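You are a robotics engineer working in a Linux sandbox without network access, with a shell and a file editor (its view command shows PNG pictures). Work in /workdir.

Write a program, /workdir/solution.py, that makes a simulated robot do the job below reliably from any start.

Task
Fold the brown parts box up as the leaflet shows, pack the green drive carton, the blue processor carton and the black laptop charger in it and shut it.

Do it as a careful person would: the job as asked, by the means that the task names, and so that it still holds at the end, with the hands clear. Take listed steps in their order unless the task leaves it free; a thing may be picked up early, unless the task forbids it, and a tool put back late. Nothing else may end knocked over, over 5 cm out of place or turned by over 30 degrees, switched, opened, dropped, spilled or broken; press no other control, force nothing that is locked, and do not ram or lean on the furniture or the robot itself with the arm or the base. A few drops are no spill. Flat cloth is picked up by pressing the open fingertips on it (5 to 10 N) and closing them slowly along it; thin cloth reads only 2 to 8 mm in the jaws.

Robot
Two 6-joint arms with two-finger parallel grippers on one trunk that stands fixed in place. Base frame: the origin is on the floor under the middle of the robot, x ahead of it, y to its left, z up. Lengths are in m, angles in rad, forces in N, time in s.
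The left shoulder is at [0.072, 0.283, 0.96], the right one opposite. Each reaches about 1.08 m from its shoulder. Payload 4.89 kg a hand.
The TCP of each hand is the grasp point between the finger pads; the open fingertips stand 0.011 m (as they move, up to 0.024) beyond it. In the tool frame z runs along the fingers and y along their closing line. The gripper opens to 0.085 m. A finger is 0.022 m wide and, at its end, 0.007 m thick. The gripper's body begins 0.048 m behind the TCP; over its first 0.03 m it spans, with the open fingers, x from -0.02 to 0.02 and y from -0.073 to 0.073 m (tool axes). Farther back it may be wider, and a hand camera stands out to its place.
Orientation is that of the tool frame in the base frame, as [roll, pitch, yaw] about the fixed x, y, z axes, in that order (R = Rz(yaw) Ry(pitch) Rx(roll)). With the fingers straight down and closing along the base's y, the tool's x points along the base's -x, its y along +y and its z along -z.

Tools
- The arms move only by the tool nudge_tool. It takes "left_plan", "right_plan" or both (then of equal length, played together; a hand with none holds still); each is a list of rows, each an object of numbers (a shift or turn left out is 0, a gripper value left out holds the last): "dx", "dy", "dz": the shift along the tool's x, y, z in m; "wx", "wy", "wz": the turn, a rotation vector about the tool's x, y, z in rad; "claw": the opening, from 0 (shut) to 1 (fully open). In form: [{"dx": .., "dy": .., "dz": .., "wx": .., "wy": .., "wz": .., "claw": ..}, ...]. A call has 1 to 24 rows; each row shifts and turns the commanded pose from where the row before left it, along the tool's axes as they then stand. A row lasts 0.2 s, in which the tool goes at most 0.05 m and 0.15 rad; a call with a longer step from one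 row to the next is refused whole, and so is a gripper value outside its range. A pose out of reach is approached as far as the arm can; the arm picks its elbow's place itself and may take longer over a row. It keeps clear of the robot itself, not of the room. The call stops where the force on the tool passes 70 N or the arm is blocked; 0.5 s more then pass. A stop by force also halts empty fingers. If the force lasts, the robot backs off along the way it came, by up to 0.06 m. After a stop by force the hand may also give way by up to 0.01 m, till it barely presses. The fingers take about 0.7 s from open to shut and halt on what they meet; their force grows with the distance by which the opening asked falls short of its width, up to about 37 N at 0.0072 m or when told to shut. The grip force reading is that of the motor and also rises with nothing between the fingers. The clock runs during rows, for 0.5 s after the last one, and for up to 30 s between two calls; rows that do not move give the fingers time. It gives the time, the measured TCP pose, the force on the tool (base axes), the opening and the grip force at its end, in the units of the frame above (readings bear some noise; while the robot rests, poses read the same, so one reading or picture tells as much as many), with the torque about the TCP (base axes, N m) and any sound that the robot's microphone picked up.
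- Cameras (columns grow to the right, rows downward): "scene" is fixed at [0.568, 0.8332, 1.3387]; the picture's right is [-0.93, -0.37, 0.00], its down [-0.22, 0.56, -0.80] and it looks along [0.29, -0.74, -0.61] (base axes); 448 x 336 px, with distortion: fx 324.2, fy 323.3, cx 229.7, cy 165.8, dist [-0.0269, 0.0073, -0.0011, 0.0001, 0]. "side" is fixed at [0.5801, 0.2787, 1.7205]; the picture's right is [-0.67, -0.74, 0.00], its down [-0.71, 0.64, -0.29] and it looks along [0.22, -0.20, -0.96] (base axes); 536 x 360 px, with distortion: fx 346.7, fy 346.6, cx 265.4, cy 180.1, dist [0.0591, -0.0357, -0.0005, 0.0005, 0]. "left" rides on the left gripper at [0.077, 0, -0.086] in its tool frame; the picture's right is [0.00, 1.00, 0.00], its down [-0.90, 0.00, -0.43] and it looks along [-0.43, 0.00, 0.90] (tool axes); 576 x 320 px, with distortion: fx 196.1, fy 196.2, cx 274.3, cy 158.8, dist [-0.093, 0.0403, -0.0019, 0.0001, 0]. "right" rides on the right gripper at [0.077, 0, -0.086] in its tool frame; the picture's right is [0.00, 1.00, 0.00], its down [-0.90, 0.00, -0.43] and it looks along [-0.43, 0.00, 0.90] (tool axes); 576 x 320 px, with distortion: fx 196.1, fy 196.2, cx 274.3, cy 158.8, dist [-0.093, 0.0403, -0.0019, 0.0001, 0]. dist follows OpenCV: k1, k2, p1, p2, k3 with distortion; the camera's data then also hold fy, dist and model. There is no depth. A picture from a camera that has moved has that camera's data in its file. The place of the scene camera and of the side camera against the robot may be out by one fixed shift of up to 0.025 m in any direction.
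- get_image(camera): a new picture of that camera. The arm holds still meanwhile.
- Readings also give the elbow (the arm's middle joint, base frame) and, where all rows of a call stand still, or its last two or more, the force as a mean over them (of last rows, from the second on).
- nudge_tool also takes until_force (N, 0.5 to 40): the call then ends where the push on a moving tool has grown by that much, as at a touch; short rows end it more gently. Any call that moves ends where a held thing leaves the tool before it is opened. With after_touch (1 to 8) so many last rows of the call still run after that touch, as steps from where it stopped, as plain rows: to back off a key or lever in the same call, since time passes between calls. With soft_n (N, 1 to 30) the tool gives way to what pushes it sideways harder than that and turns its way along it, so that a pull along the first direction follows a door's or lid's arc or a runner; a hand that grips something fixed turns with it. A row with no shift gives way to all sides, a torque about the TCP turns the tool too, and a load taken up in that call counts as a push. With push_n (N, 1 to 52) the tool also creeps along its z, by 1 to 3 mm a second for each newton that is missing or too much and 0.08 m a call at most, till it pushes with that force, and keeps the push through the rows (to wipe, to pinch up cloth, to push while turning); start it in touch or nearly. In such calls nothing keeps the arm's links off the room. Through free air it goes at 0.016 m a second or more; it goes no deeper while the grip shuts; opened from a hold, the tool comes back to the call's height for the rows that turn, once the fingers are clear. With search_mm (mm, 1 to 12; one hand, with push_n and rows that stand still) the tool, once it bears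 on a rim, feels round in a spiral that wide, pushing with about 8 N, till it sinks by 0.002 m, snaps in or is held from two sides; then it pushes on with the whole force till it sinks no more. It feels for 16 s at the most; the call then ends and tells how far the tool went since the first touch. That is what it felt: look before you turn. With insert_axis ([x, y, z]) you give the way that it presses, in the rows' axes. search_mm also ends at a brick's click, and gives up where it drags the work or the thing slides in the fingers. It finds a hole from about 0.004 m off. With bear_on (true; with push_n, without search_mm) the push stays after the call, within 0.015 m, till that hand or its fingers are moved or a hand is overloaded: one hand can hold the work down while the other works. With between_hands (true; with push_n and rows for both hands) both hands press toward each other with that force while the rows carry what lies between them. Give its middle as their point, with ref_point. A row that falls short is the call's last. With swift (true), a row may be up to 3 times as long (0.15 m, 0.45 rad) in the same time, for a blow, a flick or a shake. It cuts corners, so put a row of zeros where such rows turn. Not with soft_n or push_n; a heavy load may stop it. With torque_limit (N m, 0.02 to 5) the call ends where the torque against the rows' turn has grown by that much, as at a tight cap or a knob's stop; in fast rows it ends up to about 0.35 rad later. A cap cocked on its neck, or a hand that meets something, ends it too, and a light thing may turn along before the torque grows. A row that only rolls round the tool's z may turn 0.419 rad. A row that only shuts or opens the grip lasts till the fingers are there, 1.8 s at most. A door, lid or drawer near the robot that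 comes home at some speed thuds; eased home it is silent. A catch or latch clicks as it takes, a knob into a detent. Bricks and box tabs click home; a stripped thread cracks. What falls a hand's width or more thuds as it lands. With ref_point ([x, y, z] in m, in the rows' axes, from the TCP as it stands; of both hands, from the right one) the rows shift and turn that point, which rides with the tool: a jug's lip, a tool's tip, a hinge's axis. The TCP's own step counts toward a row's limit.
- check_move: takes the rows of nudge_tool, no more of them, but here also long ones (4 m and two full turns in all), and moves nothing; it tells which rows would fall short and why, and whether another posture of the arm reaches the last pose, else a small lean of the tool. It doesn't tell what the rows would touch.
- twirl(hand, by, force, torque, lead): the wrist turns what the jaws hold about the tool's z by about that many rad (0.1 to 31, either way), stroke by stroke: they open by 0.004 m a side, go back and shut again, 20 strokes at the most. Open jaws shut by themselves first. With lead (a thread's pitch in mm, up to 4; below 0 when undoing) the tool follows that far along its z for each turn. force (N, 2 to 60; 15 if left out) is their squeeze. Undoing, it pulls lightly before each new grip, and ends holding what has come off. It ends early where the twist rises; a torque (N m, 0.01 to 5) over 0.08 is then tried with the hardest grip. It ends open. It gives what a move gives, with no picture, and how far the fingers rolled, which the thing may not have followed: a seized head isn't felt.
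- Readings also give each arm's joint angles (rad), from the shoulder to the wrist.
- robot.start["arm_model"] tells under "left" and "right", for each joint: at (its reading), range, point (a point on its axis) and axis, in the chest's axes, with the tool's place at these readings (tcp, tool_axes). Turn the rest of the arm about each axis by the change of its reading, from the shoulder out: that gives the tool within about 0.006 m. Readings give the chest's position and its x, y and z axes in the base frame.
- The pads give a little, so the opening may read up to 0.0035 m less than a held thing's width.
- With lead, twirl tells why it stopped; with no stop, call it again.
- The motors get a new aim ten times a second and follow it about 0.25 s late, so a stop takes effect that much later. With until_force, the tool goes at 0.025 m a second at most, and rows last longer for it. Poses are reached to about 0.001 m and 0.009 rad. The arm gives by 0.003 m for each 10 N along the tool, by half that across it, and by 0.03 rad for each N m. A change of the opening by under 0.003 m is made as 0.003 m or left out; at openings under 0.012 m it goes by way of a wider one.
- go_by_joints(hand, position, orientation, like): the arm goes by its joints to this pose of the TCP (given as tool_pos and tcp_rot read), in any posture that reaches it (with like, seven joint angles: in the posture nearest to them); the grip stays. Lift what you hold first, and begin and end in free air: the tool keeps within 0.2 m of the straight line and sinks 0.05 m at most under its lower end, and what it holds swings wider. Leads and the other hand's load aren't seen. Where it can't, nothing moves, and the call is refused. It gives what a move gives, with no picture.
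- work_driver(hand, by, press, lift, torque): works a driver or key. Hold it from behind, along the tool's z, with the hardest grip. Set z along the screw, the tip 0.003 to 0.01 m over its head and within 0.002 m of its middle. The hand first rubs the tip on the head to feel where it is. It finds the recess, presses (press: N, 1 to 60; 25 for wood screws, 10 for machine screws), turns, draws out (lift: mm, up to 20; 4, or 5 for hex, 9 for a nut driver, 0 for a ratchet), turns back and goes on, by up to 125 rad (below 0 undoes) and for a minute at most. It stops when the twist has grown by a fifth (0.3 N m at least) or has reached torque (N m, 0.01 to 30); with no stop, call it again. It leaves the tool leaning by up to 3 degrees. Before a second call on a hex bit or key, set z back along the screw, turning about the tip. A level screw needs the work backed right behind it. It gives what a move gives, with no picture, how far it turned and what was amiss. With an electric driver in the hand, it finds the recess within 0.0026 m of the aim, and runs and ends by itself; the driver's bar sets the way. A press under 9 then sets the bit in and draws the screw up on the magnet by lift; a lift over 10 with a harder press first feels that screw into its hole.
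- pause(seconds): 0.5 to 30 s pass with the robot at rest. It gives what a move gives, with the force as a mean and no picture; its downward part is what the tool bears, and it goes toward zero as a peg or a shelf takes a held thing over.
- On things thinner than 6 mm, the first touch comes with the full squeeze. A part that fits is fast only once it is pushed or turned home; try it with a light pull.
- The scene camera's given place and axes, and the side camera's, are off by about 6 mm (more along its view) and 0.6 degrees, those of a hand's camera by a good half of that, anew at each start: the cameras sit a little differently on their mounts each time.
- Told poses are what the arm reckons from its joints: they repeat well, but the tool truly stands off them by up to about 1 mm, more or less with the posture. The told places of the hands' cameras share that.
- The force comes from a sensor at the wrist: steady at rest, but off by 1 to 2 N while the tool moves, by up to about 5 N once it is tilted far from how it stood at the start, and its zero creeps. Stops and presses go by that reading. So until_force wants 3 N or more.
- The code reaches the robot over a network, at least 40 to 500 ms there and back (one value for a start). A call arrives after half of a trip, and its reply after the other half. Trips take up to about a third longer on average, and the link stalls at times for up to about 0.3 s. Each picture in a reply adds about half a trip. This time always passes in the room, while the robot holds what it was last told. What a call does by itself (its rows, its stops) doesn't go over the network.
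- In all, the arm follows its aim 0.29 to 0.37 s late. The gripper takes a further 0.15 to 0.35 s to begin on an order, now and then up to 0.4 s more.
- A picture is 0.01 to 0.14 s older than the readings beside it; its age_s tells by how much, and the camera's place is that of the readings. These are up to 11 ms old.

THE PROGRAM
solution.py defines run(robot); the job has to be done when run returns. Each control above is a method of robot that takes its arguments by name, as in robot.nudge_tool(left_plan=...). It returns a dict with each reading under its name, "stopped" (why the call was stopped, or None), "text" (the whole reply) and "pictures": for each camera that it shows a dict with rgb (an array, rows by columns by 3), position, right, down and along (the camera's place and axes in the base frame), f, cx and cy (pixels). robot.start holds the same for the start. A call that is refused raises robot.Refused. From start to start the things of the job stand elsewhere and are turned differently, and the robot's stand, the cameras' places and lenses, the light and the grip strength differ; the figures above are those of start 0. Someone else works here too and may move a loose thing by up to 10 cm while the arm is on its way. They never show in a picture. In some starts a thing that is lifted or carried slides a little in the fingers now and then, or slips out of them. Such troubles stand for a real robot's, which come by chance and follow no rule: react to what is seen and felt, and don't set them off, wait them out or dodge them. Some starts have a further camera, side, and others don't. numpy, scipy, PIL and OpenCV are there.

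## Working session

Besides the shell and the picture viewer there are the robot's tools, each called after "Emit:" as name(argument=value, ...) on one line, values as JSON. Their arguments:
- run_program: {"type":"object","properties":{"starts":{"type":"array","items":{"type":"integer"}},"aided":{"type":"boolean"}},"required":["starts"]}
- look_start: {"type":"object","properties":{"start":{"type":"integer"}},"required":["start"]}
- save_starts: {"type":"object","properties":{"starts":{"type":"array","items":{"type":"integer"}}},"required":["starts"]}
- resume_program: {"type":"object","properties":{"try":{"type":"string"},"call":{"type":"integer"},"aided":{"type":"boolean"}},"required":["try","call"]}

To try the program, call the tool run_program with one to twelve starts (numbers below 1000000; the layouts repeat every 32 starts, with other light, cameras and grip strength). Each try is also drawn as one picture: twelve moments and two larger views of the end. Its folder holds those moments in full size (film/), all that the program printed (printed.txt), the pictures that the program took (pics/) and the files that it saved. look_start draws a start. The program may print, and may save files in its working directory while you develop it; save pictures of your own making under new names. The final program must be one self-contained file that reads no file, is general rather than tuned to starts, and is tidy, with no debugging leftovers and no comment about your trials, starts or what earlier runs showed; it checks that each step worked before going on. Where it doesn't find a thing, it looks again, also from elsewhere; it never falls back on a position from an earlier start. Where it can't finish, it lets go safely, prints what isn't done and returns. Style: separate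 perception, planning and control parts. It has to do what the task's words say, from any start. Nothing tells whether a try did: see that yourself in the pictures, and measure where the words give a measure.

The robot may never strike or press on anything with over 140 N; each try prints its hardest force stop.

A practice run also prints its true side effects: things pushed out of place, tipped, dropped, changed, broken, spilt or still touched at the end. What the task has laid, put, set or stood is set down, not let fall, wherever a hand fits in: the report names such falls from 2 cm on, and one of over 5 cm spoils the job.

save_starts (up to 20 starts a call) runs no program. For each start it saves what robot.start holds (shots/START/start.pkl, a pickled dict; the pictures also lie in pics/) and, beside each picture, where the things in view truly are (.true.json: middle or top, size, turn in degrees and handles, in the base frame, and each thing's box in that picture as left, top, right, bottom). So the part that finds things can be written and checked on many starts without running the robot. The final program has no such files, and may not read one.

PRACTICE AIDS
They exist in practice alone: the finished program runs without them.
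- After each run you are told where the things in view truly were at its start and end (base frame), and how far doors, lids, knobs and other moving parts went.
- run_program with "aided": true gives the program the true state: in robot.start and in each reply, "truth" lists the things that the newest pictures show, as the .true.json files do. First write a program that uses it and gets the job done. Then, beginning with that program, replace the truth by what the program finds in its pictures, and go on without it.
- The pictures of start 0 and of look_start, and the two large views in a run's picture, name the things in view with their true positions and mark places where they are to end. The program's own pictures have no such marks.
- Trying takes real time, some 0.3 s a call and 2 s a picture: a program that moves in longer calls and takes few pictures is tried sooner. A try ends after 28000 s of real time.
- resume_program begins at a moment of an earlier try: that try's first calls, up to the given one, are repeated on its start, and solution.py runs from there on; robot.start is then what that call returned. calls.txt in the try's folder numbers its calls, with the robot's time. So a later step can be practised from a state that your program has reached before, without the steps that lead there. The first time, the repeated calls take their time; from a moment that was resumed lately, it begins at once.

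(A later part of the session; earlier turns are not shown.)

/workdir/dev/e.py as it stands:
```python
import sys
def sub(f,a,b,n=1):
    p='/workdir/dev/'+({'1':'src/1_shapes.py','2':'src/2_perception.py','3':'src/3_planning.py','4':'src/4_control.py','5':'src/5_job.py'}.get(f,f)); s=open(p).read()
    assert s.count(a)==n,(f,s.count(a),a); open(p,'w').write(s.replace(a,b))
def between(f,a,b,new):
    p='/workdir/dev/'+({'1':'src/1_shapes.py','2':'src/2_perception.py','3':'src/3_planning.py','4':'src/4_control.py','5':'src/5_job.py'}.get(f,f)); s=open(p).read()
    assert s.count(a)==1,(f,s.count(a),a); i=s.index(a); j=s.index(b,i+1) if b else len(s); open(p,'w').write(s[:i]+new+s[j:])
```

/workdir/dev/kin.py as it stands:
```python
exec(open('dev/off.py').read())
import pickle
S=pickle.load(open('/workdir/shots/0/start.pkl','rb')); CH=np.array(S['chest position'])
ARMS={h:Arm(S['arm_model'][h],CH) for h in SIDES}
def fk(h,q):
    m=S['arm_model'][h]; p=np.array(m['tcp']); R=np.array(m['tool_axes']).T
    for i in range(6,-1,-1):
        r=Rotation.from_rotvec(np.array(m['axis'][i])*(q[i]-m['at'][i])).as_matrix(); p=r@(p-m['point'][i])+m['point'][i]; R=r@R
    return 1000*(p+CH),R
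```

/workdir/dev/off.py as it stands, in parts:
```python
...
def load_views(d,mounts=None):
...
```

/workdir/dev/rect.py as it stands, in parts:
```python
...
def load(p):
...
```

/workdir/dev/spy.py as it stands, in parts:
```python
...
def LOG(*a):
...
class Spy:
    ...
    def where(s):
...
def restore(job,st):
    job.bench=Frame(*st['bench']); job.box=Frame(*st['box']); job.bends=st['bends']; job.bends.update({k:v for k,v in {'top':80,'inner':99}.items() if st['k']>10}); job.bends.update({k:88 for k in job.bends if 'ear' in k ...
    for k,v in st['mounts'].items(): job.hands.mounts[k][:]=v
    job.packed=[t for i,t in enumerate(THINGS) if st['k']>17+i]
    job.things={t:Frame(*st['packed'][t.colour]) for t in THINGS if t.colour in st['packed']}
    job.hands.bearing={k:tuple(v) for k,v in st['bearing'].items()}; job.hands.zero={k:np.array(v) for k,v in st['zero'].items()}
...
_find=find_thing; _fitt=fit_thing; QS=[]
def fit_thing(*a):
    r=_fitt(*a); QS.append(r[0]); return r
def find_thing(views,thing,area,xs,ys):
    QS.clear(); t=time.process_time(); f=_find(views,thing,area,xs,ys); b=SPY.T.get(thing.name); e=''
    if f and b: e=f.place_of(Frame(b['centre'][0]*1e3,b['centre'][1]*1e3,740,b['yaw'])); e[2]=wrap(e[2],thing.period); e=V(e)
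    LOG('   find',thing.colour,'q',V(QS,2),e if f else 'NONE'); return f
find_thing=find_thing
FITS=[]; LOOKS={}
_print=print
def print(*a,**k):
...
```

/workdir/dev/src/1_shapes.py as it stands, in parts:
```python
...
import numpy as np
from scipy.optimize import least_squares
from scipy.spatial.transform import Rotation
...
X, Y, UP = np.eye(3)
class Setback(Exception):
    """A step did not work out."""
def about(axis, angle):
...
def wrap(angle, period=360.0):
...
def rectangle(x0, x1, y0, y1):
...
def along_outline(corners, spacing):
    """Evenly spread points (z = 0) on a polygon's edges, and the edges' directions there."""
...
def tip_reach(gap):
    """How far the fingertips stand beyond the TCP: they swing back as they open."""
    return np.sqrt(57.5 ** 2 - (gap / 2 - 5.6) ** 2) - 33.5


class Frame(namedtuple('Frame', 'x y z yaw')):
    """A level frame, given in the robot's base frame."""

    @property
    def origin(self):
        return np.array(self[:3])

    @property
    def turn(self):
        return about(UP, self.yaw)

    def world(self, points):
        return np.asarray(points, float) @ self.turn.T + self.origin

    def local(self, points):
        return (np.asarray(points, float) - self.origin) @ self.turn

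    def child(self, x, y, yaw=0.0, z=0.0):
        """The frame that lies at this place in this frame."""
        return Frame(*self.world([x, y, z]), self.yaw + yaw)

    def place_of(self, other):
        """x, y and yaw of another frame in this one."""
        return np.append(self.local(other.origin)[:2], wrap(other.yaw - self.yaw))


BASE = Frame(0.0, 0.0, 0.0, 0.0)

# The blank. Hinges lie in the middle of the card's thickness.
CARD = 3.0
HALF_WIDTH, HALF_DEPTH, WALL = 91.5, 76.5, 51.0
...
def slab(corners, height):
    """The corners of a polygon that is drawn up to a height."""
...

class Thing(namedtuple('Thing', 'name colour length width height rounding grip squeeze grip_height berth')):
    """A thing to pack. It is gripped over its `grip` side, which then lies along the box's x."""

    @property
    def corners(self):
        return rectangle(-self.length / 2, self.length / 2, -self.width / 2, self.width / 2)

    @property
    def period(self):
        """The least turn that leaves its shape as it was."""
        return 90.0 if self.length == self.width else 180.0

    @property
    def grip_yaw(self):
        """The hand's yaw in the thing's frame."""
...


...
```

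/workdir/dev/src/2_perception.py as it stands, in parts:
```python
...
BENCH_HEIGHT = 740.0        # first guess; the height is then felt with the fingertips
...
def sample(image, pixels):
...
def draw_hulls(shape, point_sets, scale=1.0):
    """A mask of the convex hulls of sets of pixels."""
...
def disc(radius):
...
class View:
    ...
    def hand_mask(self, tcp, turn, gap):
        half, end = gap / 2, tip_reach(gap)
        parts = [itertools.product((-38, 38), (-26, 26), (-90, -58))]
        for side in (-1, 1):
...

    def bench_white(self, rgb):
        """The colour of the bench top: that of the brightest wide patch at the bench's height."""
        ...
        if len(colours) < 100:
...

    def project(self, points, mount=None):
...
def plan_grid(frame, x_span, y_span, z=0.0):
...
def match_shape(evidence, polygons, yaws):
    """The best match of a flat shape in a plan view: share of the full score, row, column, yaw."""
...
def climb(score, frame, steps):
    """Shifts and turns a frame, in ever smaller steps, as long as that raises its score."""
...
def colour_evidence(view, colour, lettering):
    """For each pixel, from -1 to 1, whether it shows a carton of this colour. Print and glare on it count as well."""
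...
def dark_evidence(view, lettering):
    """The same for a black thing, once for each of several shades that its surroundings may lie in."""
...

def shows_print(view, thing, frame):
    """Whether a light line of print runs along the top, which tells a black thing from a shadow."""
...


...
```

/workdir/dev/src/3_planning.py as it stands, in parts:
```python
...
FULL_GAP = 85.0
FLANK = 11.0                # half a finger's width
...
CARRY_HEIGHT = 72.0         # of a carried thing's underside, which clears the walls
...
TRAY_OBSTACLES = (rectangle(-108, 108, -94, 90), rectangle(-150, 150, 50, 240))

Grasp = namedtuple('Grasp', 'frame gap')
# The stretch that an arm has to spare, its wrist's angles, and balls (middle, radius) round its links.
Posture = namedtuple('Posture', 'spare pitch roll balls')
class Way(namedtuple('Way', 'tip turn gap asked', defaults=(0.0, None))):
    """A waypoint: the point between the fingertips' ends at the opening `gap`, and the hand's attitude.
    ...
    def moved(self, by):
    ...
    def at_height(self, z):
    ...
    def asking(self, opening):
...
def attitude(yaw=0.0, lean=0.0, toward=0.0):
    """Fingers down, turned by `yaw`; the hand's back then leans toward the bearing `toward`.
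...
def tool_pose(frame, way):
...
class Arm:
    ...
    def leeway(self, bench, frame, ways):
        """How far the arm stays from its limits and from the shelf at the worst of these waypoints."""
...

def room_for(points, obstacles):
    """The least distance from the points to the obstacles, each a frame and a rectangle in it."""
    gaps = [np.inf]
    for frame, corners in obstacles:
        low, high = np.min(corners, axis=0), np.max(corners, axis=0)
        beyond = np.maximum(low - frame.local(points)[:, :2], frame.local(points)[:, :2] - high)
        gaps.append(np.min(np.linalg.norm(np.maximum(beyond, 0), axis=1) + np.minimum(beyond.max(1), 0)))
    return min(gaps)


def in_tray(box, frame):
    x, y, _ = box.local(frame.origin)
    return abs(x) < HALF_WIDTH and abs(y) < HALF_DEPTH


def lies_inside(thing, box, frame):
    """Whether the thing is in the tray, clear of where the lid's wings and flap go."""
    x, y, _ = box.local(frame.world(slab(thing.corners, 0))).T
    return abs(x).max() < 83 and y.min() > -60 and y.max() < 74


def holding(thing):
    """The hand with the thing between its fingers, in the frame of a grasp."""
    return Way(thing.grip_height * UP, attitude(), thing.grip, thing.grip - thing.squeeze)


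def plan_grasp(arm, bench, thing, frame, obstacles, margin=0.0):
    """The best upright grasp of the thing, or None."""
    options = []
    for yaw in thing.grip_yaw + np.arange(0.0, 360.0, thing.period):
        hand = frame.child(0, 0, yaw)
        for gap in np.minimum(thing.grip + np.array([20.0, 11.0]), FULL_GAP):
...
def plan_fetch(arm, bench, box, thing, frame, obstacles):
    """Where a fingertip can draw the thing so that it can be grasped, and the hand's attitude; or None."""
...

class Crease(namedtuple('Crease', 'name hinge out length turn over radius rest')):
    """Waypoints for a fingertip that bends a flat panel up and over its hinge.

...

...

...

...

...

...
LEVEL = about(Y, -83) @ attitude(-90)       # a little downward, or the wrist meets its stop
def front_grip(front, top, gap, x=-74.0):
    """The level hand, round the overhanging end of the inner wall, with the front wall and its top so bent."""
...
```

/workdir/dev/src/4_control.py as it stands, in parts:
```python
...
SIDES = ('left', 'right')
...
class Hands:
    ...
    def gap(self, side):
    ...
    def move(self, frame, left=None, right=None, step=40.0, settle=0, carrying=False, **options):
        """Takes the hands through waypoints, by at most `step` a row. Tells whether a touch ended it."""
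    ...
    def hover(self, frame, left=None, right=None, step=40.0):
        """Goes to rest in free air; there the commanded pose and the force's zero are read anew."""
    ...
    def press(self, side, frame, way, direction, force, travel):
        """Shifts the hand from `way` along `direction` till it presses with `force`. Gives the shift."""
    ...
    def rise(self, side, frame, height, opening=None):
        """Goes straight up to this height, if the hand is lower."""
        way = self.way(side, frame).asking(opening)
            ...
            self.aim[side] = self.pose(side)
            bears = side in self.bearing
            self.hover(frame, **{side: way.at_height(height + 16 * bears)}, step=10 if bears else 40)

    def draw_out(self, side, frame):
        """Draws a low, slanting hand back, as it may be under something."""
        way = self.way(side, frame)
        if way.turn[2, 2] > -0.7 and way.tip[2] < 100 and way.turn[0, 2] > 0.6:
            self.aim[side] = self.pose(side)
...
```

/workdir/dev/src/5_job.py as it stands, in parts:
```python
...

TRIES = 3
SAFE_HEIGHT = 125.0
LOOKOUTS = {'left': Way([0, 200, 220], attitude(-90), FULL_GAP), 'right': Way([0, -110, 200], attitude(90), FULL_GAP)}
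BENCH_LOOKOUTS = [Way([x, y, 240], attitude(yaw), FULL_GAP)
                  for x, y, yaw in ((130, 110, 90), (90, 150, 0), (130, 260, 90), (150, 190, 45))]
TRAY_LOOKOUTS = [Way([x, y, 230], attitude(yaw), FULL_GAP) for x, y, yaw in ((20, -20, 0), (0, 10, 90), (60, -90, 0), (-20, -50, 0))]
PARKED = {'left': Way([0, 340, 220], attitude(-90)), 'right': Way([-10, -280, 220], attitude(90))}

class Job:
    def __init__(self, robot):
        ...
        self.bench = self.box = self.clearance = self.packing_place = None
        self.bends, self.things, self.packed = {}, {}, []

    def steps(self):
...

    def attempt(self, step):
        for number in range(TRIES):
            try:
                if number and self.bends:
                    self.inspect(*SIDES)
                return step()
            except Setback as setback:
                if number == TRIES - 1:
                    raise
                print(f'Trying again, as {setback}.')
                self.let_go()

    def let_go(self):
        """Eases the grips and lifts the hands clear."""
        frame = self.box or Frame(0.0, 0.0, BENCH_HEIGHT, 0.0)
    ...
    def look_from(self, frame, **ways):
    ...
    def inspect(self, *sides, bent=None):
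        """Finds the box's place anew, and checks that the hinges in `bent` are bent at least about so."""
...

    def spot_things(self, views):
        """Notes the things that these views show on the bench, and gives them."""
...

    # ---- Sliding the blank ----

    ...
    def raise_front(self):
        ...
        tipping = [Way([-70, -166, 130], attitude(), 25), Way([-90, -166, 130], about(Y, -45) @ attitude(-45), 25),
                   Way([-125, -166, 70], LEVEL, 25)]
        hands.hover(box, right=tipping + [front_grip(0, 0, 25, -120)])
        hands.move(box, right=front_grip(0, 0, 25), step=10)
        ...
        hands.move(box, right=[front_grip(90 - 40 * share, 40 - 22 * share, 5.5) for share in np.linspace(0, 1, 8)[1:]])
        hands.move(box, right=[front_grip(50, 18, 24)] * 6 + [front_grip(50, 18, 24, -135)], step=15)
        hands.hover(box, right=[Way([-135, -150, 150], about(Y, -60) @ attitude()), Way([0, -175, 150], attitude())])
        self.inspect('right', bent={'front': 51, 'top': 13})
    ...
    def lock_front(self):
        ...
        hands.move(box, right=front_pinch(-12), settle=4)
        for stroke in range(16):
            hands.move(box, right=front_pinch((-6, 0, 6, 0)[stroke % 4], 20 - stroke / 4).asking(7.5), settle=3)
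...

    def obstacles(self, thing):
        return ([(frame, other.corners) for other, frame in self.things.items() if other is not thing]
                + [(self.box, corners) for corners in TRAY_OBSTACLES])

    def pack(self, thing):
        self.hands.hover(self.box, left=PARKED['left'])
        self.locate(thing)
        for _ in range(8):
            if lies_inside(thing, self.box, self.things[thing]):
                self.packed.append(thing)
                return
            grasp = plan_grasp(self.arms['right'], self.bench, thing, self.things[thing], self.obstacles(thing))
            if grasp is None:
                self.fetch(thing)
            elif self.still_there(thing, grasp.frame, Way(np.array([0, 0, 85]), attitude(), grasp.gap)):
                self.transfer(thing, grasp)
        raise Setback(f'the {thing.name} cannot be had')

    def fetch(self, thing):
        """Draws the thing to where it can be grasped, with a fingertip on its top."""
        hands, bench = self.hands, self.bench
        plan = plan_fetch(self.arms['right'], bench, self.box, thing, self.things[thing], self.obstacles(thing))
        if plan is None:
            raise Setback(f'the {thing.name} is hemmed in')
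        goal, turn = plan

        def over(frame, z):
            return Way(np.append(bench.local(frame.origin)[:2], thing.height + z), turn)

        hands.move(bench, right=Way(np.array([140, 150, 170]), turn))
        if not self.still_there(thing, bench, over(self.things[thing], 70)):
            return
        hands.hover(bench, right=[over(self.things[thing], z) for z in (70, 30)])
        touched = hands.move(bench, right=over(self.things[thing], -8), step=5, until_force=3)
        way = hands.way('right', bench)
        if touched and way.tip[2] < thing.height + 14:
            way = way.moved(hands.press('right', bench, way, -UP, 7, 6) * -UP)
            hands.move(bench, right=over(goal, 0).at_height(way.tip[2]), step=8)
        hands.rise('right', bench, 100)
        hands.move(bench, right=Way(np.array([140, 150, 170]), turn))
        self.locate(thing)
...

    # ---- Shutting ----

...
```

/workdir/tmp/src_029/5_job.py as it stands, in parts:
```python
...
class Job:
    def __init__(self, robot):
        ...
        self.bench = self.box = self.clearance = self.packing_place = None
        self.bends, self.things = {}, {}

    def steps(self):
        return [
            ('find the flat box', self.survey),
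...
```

View /workdir/tmp/a.png

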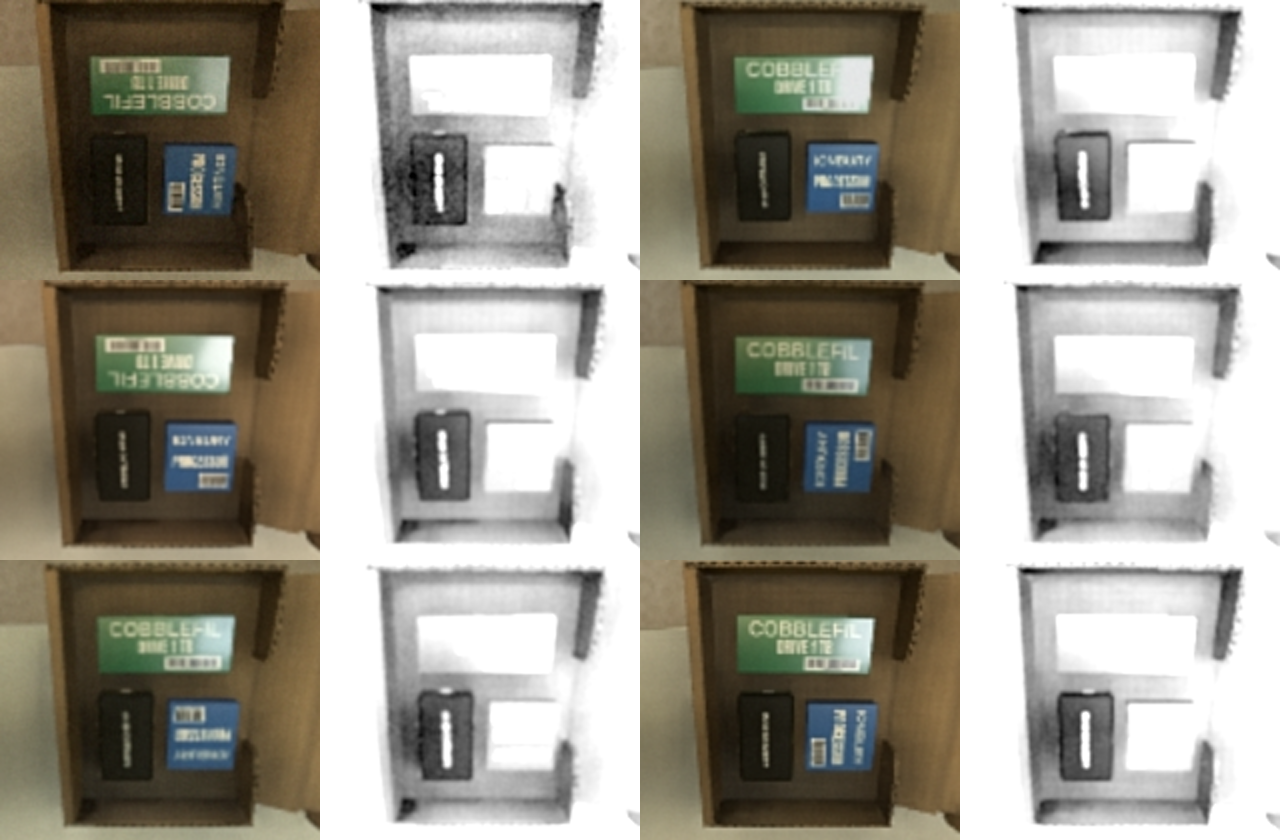

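```bash
cd /workdir/dev && cp -r src ../tmp/src_040 && PYTHONPATH=. python3 - <<'EOF'
from e import *
# ---- shapes
sub('1',"from scipy.optimize import least_squares","from scipy.optimize import differential_evolution, least_squares")
sub('1','''class Frame(namedtuple('Frame', 'x y z yaw')):
    """A level frame, given in the robot's base frame."""
''','''class Axes:
    """An origin and a turn, given in the robot's base frame."""

    def world(self, points):
        return np.asarray(points, float) @ self.turn.T + self.origin

    def local(self, points):
        return (np.asarray(points, float) - self.origin) @ self.turn


class Pose(Axes, namedtuple('Pose', 'origin turn')):
    """Axes that may lie any way."""


class Frame(Axes, namedtuple('Frame', 'x y z yaw')):
    """Level axes."""
''')
sub('1','''        return about(UP, self.yaw)

    def world(self, points):
        return np.asarray(points, float) @ self.turn.T + self.origin

    def local(self, points):
        return (np.asarray(points, float) - self.origin) @ self.turn
''','''        return about(UP, self.yaw)
''')
sub('1','''BASE = Frame(0.0, 0.0, 0.0, 0.0)

''','')
sub('1','''    return np.sqrt(57.5 ** 2 - (gap / 2 - 5.6) ** 2) - 33.5
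''','''    return np.sqrt(57.5 ** 2 - (gap / 2 - 5.6) ** 2) - 33.5


def finger_sections(gap, side):
    """The corners of sections through a finger at its tip, its joint and its knuckle, in the tool's frame."""
    half, end = gap / 2, tip_reach(gap)
    return np.array([[(x, side * y, z) for x in (-flank, flank) for y in span] for flank, span, z in (
        (11, (half, half + 7), end), (14, (half, half + 24), end - 40), (19, (half, half + 24), end - 48),
        (20, (5, 74), -66))])
''')
sub('1','''    @property
    def period(self):''','''    @property
    def size(self):
        return np.array([self.length, self.width, self.height])

    @property
    def block(self):
        """The corners, from the middle."""
        return slab(self.corners, self.height) - self.height / 2 * UP

    @property
    def period(self):''')
sub('1','''class Thing(namedtuple''','''TRAY_WALLS = [slab(rectangle(*span), WALL + CARD) for span in (
    (-93, -89, -78, 75), (89, 93, -78, 75), (-93, 93, -78, -68), (-93, -32, 71, 75), (32, 93, 71, 75))]


class Thing(namedtuple''')
# ---- perception
between('2','        half, end = gap / 2, tip_reach(gap)\n','    def bench_white','''        parts = [np.array(list(itertools.product((-38, 38), (-26, 26), (-90, -58))))]
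        for sections in (finger_sections(gap, -1), finger_sections(gap, 1)):
            parts += [np.vstack(sections[:2]), np.vstack(sections[1:])]
        return draw_hulls(self.shape, [self.project(tcp + part @ turn.T) for part in parts])

''')
between('2','def find_thing(','def fit_thing','''def thing_evidence(view, thing):
    lettering = int(np.clip(8 * view.picture['f'] / (view.place[2] - BENCH_HEIGHT), 4, 12))
    options = dark_evidence(view, lettering) if thing.colour == 'black' else colour_evidence(view, thing.colour, lettering)
    return [np.float32(evidence * view.free) for evidence in options]


def find_thing(views, thing, area, x_span, y_span, print_up=True):
    """The frame of a thing that lies flat in this part of `area`, or None."""
    grid = plan_grid(area, x_span, y_span, thing.height * 0.75)
    yaws = np.arange(0.0, thing.period, 10)
    found = []
    for view in views:
        pixels, options = view.project(grid), thing_evidence(view, thing)
        (score, row, column, yaw), index = max((match_shape(sample(evidence, pixels), [thing.corners], yaws), index)
                                               for index, evidence in enumerate(options))
        start = Frame(*grid[row, column, :2], area.z, area.yaw + yaw)
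        for evidence in options[max(index - 1, 0):index + 2] if score > 0.25 else []:
            quality, frame = fit_thing(view, thing, evidence, start)
            doubtful = thing.colour == 'black' and print_up and not shows_print(view, thing, frame)
            found.append((quality * (0.72 if doubtful else 1), frame))
    quality, frame = max(found, default=(0.0, None))
    return frame if quality > 0.6 else None


''')
between('2','def fit_thing','def shows_print','''class Cutout:
    """The evidence round a block in one view, three times as fine as the picture."""

    def __init__(self, view, thing, evidence, room):
        self.view, self.block = view, thing.block - thing.rounding * np.sign(thing.block)
        pixels = view.project(room)
        self.corner = np.floor(pixels.min(0)) - 16
        self.shape = np.int32(np.minimum(np.ptp(pixels, axis=0), 300) + 32)[::-1]
        grid = np.dstack(np.meshgrid(*[(np.arange(3 * count) - 1) / 3 for count in self.shape[::-1]])) + self.corner
        self.evidence, self.free = sample(evidence, grid), sample(view.free, grid)

    def cover(self, middle):
        return draw_hulls(self.shape, [self.view.project(middle.world(self.block)) - self.corner], 3)

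    def score(self, middle):
        """The evidence within the block's outline."""
        cover = self.cover(middle)
        return cv2.mean(self.evidence, cover)[0] * cv2.countNonZero(cover)

    def quality(self, middle):
        """1 where the evidence fills the block's outline and ends at it."""
        inside = self.cover(middle)
        rim = cv2.dilate(inside, disc(12)) - inside
        filled = self.score(middle) / max(np.sum(self.free * inside), 0.7 * inside.sum(), 1)
        return filled - np.sum(np.maximum(self.evidence, 0) * rim) / max(rim.sum(), 1)


def fit_thing(view, thing, evidence, frame):
    """Moves a level block until its outline covers the most evidence. Gives the fit's quality and the frame."""
    middle = frame.child(0, 0, z=thing.height / 2)
    cutout = Cutout(view, thing, evidence, middle.world(thing.block))
    middle = climb(cutout.score, middle, np.outer([4, 2, 1, 0.5], [1, 1, 1]))
    return cutout.quality(middle), middle.child(0, 0, z=-thing.height / 2)


def find_fallen(views, thing, area, box):
    """The pose of the middle of a thing that may lie any way near the origin of `area`, or None."""
    grid = np.stack([plan_grid(area, (-140, 140), (-140, 140), z) for z in (12, 26, 40, 54)], axis=2)
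    pixels = [view.project(grid) for view in views]
    levels = list(zip(*[thing_evidence(view, thing) for view in views]))
    votes = [np.mean([sample(*pair) for pair in zip(level, pixels)], axis=0) for level in levels]
    peaks = np.array([cv2.blur(vote, (7, 7)) - cv2.blur(np.maximum(vote, 0), (25, 25)) for vote in votes])
    level, *cell = np.unravel_index(np.argmax(peaks), peaks.shape)
    spot = grid[tuple(cell)]
    cutouts = []
    for view, evidence in zip(views, levels[level]):
        sides = box.local([view.place, spot])
        walls = [view.project(box.world(wall)) for wall in TRAY_WALLS for axis in [np.argmin(np.ptp(wall, axis=0))]
                 if np.prod(sides[:, axis] - wall[:, axis].mean()) < 0]
        evidence = np.where(draw_hulls(view.shape, walls), np.maximum(evidence, 0), evidence)
        cutouts.append(Cutout(view, thing, evidence, spot + slab(rectangle(-55, 55, -55, 55), 0)))

    def pose(values):
        turn = Rotation.from_euler('xyz', values[3:], degrees=True).as_matrix()
        return Pose(np.append(spot[:2] + values[:2], area.z + values[2] + abs(turn[2]) @ thing.size / 2), turn)

    best = pose(differential_evolution(lambda values: -sum(cutout.score(pose(values)) for cutout in cutouts),
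                                       [(-35, 35), (-35, 35), (0, 56), (-110, 110), (-100, 100), (-110, 110)],
                                       popsize=12, maxiter=70, tol=0.002, seed=0, polish=False).x)
    return best if np.mean([cutout.quality(best) for cutout in cutouts]) > 0.3 else None


''')
# ---- planning
between('3','def room_for','def holding','''def room_for(points, obstacles):
    """The least distance from the points to the obstacles, each a frame and a rectangle or a block in it."""
    gaps = [np.inf]
    for frame, corners in obstacles:
        low, high = np.min(corners, axis=0), np.max(corners, axis=0)
        local = frame.local(points)[:, :len(low)]
        beyond = np.maximum(low - local, local - high)
        gaps.append(np.min(np.linalg.norm(np.maximum(beyond, 0), axis=1) + np.minimum(beyond.max(1), 0)))
    return min(gaps)


def in_tray(box, frame):
    x, y, _ = box.local(frame.origin)
    return abs(x) < HALF_WIDTH and abs(y) < HALF_DEPTH


def berth_of(thing, box):
    """The frame of the grasp with which the thing is set into the tray."""
    return box.child(*thing.berth, 90, CARD)


def well_packed(thing, box, frame):
    """Whether the thing lies clear of where the lid's wings and flap go, and of the berths yet to be filled."""
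    outline = frame.world(along_outline(thing.corners, 3.0)[0])
    berths = [(berth_of(other, box).child(0, 0, other.grip_yaw), other.corners)
              for other in THINGS[THINGS.index(thing) + 1:]]
    x, y, _ = box.local(outline).T
    return abs(x).max() < 83 and y.min() > -60 and y.max() < 74 and room_for(outline, berths) > 3


''')
sub('3','''class Crease(''','''def stances(thing, middle):
    """The ways to regard a block as standing on one of its faces: the thing so turned, and the axes under it."""
    for across, upward in itertools.permutations(range(3), 2):
        length, width, height = thing.size[[3 - across - upward, across, upward]]
        turned = thing._replace(length=length, width=width, height=height, grip=width)
        z = middle.turn[:, upward] * np.sign(middle.turn[2, upward])
        for y in (middle.turn[:, across], -middle.turn[:, across]):
            yield turned, Pose(middle.origin - height / 2 * z, np.c_[np.cross(y, z), y, z])


def finger_points(frame, way):
    """Points throughout the fingers."""
    tcp, turn = tool_pose(frame, way)
    points = []
    for sections in (finger_sections(way.gap, -1), finger_sections(way.gap, 1)):
        for lower, upper in zip(sections, sections[1:]):
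            a, b, c, d = np.moveaxis(np.linspace(lower, upper, 7), 1, 0)
            points.append(np.linspace(np.linspace(a, b, 5), np.linspace(c, d, 5), 4).reshape(-1, 3))
    return tcp + np.vstack(points) @ turn.T


def plan_rescue(arm, bench, thing, middle, solids):
    """The best grasp of a thing that lies any way among these solids: the thing as gripped, and the grasp; or None."""
    options = []
    for turned, under in stances(thing, middle):
        if turned.grip > FULL_GAP - 10 or under.turn[2, 2] < 0.6:
            continue
        asides = np.array([0, -0.25, 0.25]) * max(turned.length - 10, 0)
        for aside, depth, play in itertools.product(asides, (20, 14, 9), (18, 11, 7)):
            hand = Pose(under.world(aside * X), under.turn)
            ways = [Way(z * UP, attitude(), min(turned.grip + play, FULL_GAP)) for z in (turned.height - depth, 85)]
            room = room_for(finger_points(hand, ways[0]), solids)
            if room > 0 and arm.leeway(bench, hand, ways) > 0:
                worth = min(room, 6, play / 2) + depth / 5 - abs(aside) / 6 + 6 * under.turn[2, 2] + 2 * under.turn[2, 0]
                options.append((worth, turned._replace(grip_height=turned.height - depth), Grasp(hand, ways[0].gap)))
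    return max(options, key=lambda option: option[0])[1:] if options else None


def elbow_room(bench, points, obstacles):
    """How far these points are from the obstacles and from the bench's edges."""
    return min(room_for(points, obstacles), bench.local(points)[:, :2].min())


def free_spot(arm, bench, box, obstacles):
    """The roomiest place in front of the tray."""
    spots = [bench.child(x, y) for x in np.arange(70.0, 220.0, 10) for y in np.arange(70.0, 420.0, 10)]
    spots = [spot for spot in spots if box.local(spot.origin)[1] < 0]
    return max(spots, key=lambda spot: min(elbow_room(bench, spot.origin[None], obstacles),
                                           60 + arm.leeway(bench, spot, [Way(100 * UP, attitude())])))


def plan_topple(arm, bench, thing, middle, obstacles):
    """The way of the shut fingers that pushes over a thing that stands on a narrow face, or None."""
    options = []
    for turned, under in stances(thing, middle):
        if under.turn[2, 2] < 0.9 or turned.length != thing.height:
            continue
        foot = Frame(*under.origin[:2], bench.z, np.degrees(np.arctan2(*under.turn[1::-1, 0])))
        fallen = slab(rectangle(0, turned.length / 2 + turned.height, -turned.width / 2, turned.width / 2), 0)
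        start, end, z = -turned.length / 2 - FLANK - 10, turned.height / 2, turned.height - 8
        for turn in (attitude(), attitude(180)):
            ways = [Way(np.array(tip), turn) for tip in ((start, 0, 110), (start, 0, z), (end, 0, z), (end, 0, 110))]
            room = min(elbow_room(bench, foot.world(fallen), obstacles), room_for(foot.world([ways[0].tip]), obstacles))
            if room > 8 and arm.leeway(bench, foot, ways) > 0:
                options.append((room - abs(wrap(foot.yaw - 60)) / 100, foot, ways))
    return max(options, key=lambda option: option[0])[1:] if options else None


class Crease(''')
sub('3','''
Grasp = namedtuple''','''OPEN_LID = slab(rectangle(-95, 95, 105, 240), 170)

Grasp = namedtuple''')
# ---- control
sub('4','''            bears = side in self.bearing
            self.hover(frame, **{side: way.at_height(height + 16 * bears)}, step=10 if bears else 40)
''','''            bears = side in self.bearing
            try:
                self.hover(frame, **{side: way.at_height(height + 16 * bears)}, step=10 if bears else 40)
            except Setback:
                if self.way(side, frame).tip[2] < 95:
                    raise
''')
sub('4','"""Goes straight up to this height, if the hand is lower."""','"""Goes straight up to this height if the hand is lower, or at least to above the walls."""')
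# ---- job
sub('5',"Way([-125, -166, 70], LEVEL, 25)]","Way([-110, -166, 70], LEVEL, 25)]")
sub('5',"tipping + [front_grip(0, 0, 25, -120)]","tipping + [front_grip(0, 0, 25, -106)]")
sub('5',"[front_grip(50, 18, 24, -135)], step=15)","[front_grip(50, 18, 24, -102)], step=15)")
sub('5',"Way([-135, -150, 150], about(Y, -60) @ attitude())","Way([-106, -150, 150], about(Y, -60) @ attitude())")
sub('5',"for stroke in range(16):","for stroke in range(28):")
sub('5',"TRIES = 3\n","TRIES = 3\nPACKING_TRIES = 6\n")
sub('5',"PARKED = {","""FALL_LOOKOUTS = [Way([x, y, 135], attitude(yaw), FULL_GAP)
                 for x, y, yaw in ((55, -85, 0), (55, 85, 0), (-85, 55, 90), (85, 55, 90), (-20, 0, 0), (0, -20, 90))]
PARKED = {""")
sub('5',"""        self.bends, self.things, self.packed = {}, {}, []
""","""        self.bends, self.things = {}, {}
        self.packed, self.tumbled = set(), set()
        self.astray = None          # about where the thing being packed is, if it doesn't lie flat on the bench
""")
between('5','    def attempt','    def let_go','''    def attempt(self, step):
        tries = PACKING_TRIES if getattr(step, 'func', None) == self.pack else TRIES
        for number in range(tries):
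            try:
                if number and self.bends:
                    self.inspect(*SIDES)
                return step()
            except Setback as setback:
                if number == tries - 1:
                    raise
                print(f'Trying again, as {setback}.')
                self.let_go()

''')
between('5','    def spot_things','    # ---- Sliding','''    def find(self, views, thing, area, x_span, y_span):
        return find_thing(views, thing, area, x_span, y_span, print_up=thing not in self.tumbled)

    def spot_things(self, views):
        """Notes the things that these views show on the bench, and gives them."""
        seen = {thing: self.find(views, thing, self.bench, (0, 460), (0, 700))
                for thing in THINGS if thing not in self.packed}
        seen = {thing: frame for thing, frame in seen.items() if frame and not (self.bends and in_tray(self.box, frame))}
        self.things.update(seen)
        return seen

    def tour(self, frame, lookouts):
        """The right camera's view from each of these lookouts that is within reach."""
        self.hands.rise('right', self.bench, 100)
        for way in lookouts:
            if self.arms['right'].leeway(self.bench, frame, [way]) > 0:
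                yield self.look_from(frame, right=way)[0]

    def locate(self, thing):
        """Finds the thing on the bench, after laying it there again if it has gone astray."""
        if self.astray is not None:
            self.recover(thing)
        if not any(thing in self.spot_things([view]) for view in self.tour(self.bench, BENCH_LOOKOUTS)):
            self.astray = self.things.get(thing, self.box).origin
            raise Setback(f"the {thing.name} isn't in view")

    def still_there(self, thing, frame, way):
        """Looks at the thing from a waypoint over it, and corrects its place. Tells whether that was near."""
        last = self.things[thing]
        for aside in (0, -55):
            views = self.look_from(frame, right=way.moved(aside * way.turn[:, 0] + abs(aside) / 2 * UP))
            seen = self.find(views, thing, last, (-140, 140), (-140, 140))
            if seen:
                self.things[thing] = seen
                x, y, yaw = last.place_of(seen)
                return np.hypot(x, y) < 8 and abs(wrap(yaw, thing.period)) < 10
        self.locate(thing)
        return False

    def examine(self, thing):
        """The pose of the middle of the thing that has gone astray, from views all round it."""
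        for x, y, _ in (self.astray, self.box.origin, self.bench.world([130, 120, 0])):
            area = Frame(x, y, self.bench.z, self.bench.yaw)
            views = list(itertools.islice(self.tour(area, FALL_LOOKOUTS), 4))
            middle = find_fallen(views, thing, area, self.box) if len(views) > 1 else None
            if middle:
                return middle
        self.astray = None
        raise Setback(f"the {thing.name} isn't in view")

''')
between('5','    def obstacles','    # ---- Shutting','''    def obstacles(self, thing):
        return ([(frame, other.corners) for other, frame in self.things.items() if other != thing]
                + [(self.box, corners) for corners in TRAY_OBSTACLES])

    def solids(self, thing):
        ground = slab(rectangle(0, 600, 0, 900), -50) + CARD * UP
        return ([(frame, slab(other.corners, other.height)) for other, frame in self.things.items() if other != thing]
                + [(self.box, block) for block in TRAY_WALLS + [OPEN_LID]] + [(self.bench, ground)])

    def pack(self, thing):
        self.hands.hover(self.box, left=PARKED['left'])
        self.locate(thing)
        for _ in range(8):
            grasp = plan_grasp(self.arms['right'], self.bench, thing, self.things[thing], self.obstacles(thing))
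            if grasp is None:
                self.fetch(thing)
            elif self.still_there(thing, grasp.frame, Way(np.array([0, 0, 85]), attitude(), grasp.gap)):
                return self.transfer(thing, grasp)
        raise Setback(f'the {thing.name} cannot be had')

    def fetch(self, thing):
        """Draws the thing to where it can be grasped."""
        hands, bench = self.hands, self.bench
        plan = plan_fetch(self.arms['right'], bench, self.box, thing, self.things[thing], self.obstacles(thing))
        if plan is None:
            raise Setback(f'the {thing.name} is hemmed in')
        goal, turn = plan

        def top():
            return Way(bench.local(self.things[thing].world(thing.height * UP)), turn)

        hands.move(bench, right=Way(np.array([140, 150, 170]), turn))
        if self.still_there(thing, bench, top().moved(70 * UP)):
            self.draw(top(), bench.local(goal.origin))
            hands.move(bench, right=Way(np.array([140, 150, 170]), turn))
            self.locate(thing)

    def draw(self, top, goal):
        """Sets a fingertip on a thing's top and draws it over to a place in the bench's frame."""
        hands, bench = self.hands, self.bench
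        hands.hover(bench, right=[top.moved(70 * UP), top.moved(30 * UP)])
        touched = hands.move(bench, right=top.moved(-8 * UP), step=5, until_force=3)
        way = hands.way('right', bench)
        if touched and way.tip[2] < top.tip[2] + 14:
            way = way.moved(hands.press('right', bench, way, -UP, 7, 6) * -UP)
            hands.move(bench, right=top._replace(tip=goal).at_height(way.tip[2]), step=8)
        hands.rise('right', bench, top.tip[2] + 75)

    def transfer(self, thing, grasp):
        """Takes the thing to its berth in the tray, and looks whether it lies well there."""
        frame, berth = self.things[thing], berth_of(thing, self.box)
        source = frame.child(0, 0, round(frame.place_of(grasp.frame)[2] / 90) * 90)
        self.grip(thing, source, grasp.gap)
        self.deliver(thing, [source, self.box.child(20, -60, 90), berth], source)
        for view in self.tour(self.box, TRAY_LOOKOUTS):
            seen = self.find([view], thing, berth, (-24, 24), (-24, 24))
            if seen and well_packed(thing, self.box, seen):
                self.things[thing], self.astray = seen, None
                return self.packed.add(thing)
        raise Setback(f"the {thing.name} doesn't lie well in the tray")

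    def deliver(self, thing, route, retreat):
        """Carries the held thing along the route and sets it down at its end, or else at `retreat`."""
        try:
            self.carry(thing, *route)
            self.set_down(thing, route[-1])
        except Setback:
            if self.holds(thing):
                self.hands.rise('right', self.bench, thing.grip_height + CARRY_HEIGHT + 10, holding(thing).asked)
                self.carry(thing, retreat)
                self.set_down(thing, retreat)
            raise
        finally:
            self.astray = self.hands.pose('right')[0]

    def holds(self, thing):
        return thing.grip - thing.squeeze + 0.9 < self.hands.gap('right') < thing.grip + 2.5

    def grip(self, thing, spot, gap):
        hands, way = self.hands, holding(thing).asking(gap)
        hands.hover(spot, right=[way.at_height(thing.height + 65), way.at_height(thing.height + 42)])
        if hands.move(spot, right=way, step=5, until_force=4):
            raise Setback(f'the fingers met something beside the {thing.name}')
        hands.move(spot, right=holding(thing), settle=4)
        if not self.holds(thing):
            raise Setback(f"the {thing.name} isn't square between the fingers")

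    def carry(self, thing, *spots):
        """Takes the held thing over these spots, one after the other."""
        ways = [holding(thing)._replace(tip=self.bench.local(spot.origin), turn=attitude(spot.yaw - self.bench.yaw))
                .at_height(thing.grip_height + CARRY_HEIGHT) for spot in spots]
        self.hands.move(self.bench, right=ways, step=25, carrying=True)
        self.hands.hover(self.bench, right=ways[-1])
        if not self.holds(thing):
            raise Setback(f'the {thing.name} has left the fingers')

    def set_down(self, thing, spot):
        hands, way = self.hands, holding(thing)
        hands.move(spot, right=way.at_height(max(thing.grip_height - 12, 1)), step=5, until_force=3, carrying=True)
        way = way.at_height(hands.way('right', spot).tip[2])
        if way.tip[2] > thing.grip_height + 13 and in_tray(self.box, spot):
            raise Setback(f"the {thing.name} doesn't go down")
        hands.move(spot, right=way.asking(thing.grip + 7), settle=3)
        hands.move(spot, right=way.at_height(95).asking(thing.grip + 7), step=15)

    def recover(self, thing):
        """Gets a thing that has fallen, or lies badly in the tray, to lie flat on the bench."""
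        hands, bench, arm = self.hands, self.bench, self.arms['right']
        self.tumbled.add(thing)
        for _ in range(5):
            middle = self.examine(thing)
            self.astray = middle.origin
            lowest = bench.local(middle.world(thing.block))[:, 2].min()
            level = abs(middle.turn[2]).max() > 0.975 and lowest < 8 and not in_tray(self.box, middle)
            if level and abs(middle.turn[2, 2]) > 0.9:
                self.astray = None
                return
            topple = level and plan_topple(arm, bench, thing, middle, self.obstacles(thing))
            rescue = topple or plan_rescue(arm, bench, thing, middle, self.solids(thing))
            if topple:
                foot, ways = topple
                hands.hover(foot, right=ways[0])
                if not hands.move(foot, right=ways[1], step=5, until_force=4):
                    hands.move(foot, right=ways[2], step=4, until_force=8)
                hands.rise('right', bench, 110)
            elif rescue:
                self.rescue(*rescue, free_spot(arm, bench, self.box, self.obstacles(thing)))
            else:
                self.loosen(thing, middle)
        raise Setback(f"the {thing.name} won't lie flat")

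    def rescue(self, thing, grasp, spot):
        """Lifts the thing as it lies and sets it down on a free spot."""
        self.grip(thing, grasp.frame, grasp.gap)
        held = self.hands.way('right', self.bench)._replace(gap=thing.grip, asked=holding(thing).asked)
        self.hands.move(self.bench, right=held.moved(50 * UP), step=12, carrying=True)
        over = Frame(*grasp.frame.origin, np.degrees(np.arctan2(*grasp.frame.turn[1::-1, 0])))
        self.deliver(thing, [over, spot], spot)

    def loosen(self, thing, middle):
        """Draws a thing that cannot be grasped a little way off the tray's walls."""
        top = self.bench.local(middle.origin + min(thing.size / 2 / np.maximum(abs(middle.turn[2]), 0.01)) * UP)
        inward = self.bench.local(self.box.origin) - top
        inward *= [1, 1, 0] / max(np.hypot(*inward[:2]), 1)
        self.draw(Way(top, attitude(45)), top + inward * (25 if in_tray(self.box, middle) else -35))

''')
sub('spy.py',"job.packed=[t for i,t in enumerate(THINGS) if st['k']>17+i]","job.packed={t for i,t in enumerate(THINGS) if st['k']>17+i}")
sub('spy.py',"def find_thing(views,thing,area,xs,ys):\n    QS.clear(); t=time.process_time(); f=_find(views,thing,area,xs,ys);","def find_thing(views,thing,area,xs,ys,**k):\n    QS.clear(); t=time.process_time(); f=_find(views,thing,area,xs,ys,**k);")
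sub('spy.py',"find_thing=find_thing\n",'''_fallen=find_fallen; FALLS=[]
def find_fallen(views,thing,area,box):
    t=time.process_time(); f=_fallen(views,thing,area,box); b=SPY.T.get(thing.name)
    FALLS.append(dict(views=[v.n for v in views],thing=THINGS.index(thing),area=list(area),box=list(box),truth=b)); json.dump(FALLS,open('falls.json','w'))
    LOG('   fallen',thing.colour,len(views),'NONE' if f is None else V(box.local(f.origin),0)+' tilt %.0f'%np.degrees(np.arccos(abs(f.turn[2,2]))),'true',V(box.local(np.array(b['centre'])*1e3),0)+' tilt %s'%b['tilt'] if b else '','%.1fs'%(time.process_time()-t)); return f
''')
EOF
cd .. && python3 dev/build.py 22 && python3 - <<'EOF'
exec(open('dev/kin.py').read())
V=load_views('040_start7'); L=json.load(open('runs/040_start7/looks.json')); l=L['300']; B=Frame(*l['box']); bench=Frame(*l['bench'])
t=time.time(); area=bench.child(150,110); f=find_fallen([V[n] for n in (300,302,306,308)],THINGS[2],area,B); print(time.time()-t,f.origin,f.turn.round(2).tolist(),l['truth']['black'])
obs=[(B,c) for c in TRAY_OBSTACLES]
t=time.time(); print(plan_topple(ARMS['right'],bench,THINGS[2],f,obs)[0],time.time()-t)
t=time.time(); print(plan_rescue(ARMS['right'],bench,THINGS[2],f,[(B,b) for b in TRAY_WALLS+[OPEN_LID]]+[(bench,slab(rectangle(0, 600, 0, 900), -50) + CARD * UP)]),time.time()-t)
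t=time.time(); print(bench.place_of(free_spot(ARMS['right'],bench,B,obs)),time.time()-t)
print(find_thing([V[288]],THINGS[2],bench,(0,460),(0,700)),L['288']['truth']['black'])
EOF
```

```text
2.902742385864258 [ 751.3 -105.7  764.9] [[0.93, 0.03, -0.35], [-0.36, 0.12, -0.93], [0.02, 0.99, 0.13]] [0.751, -0.105, 0.762, 159.0, 90]
Frame(x=np.float64(750.6573978387776), y=np.float64(-108.42615563443245), z=740.1384381699856, yaw=np.float64(69.06008020686538)) 0.006696462631225586
(Thing(name='black laptop charger', colour='black', length=np.float64(26.0), width=np.float64(72.0), height=np.float64(44.0), rounding=2.2, grip=np.float64(72.0), squeeze=6.0, grip_height=np.float64(24.0), berth=(28.0, -28.0)), Grasp(frame=Pose(origin=array([ 750.7, -108.4,  743.1]), turn=array([[-0.4,  0.9,  0. ],
       [-0.9, -0.4,  0.1],
       [ 0.1,  0. ,  1. ]])), gap=85.0)) 0.2226712703704834
[130. 120.   0.] 0.17052936553955078
Frame(x=np.float64(770.8439227273719), y=np.float64(-157.93188066798135), z=np.float64(740.1384381699856), yaw=np.float64(170.5830250963035)) [0.771, -0.157, 0.753, 170.0, 0]
```

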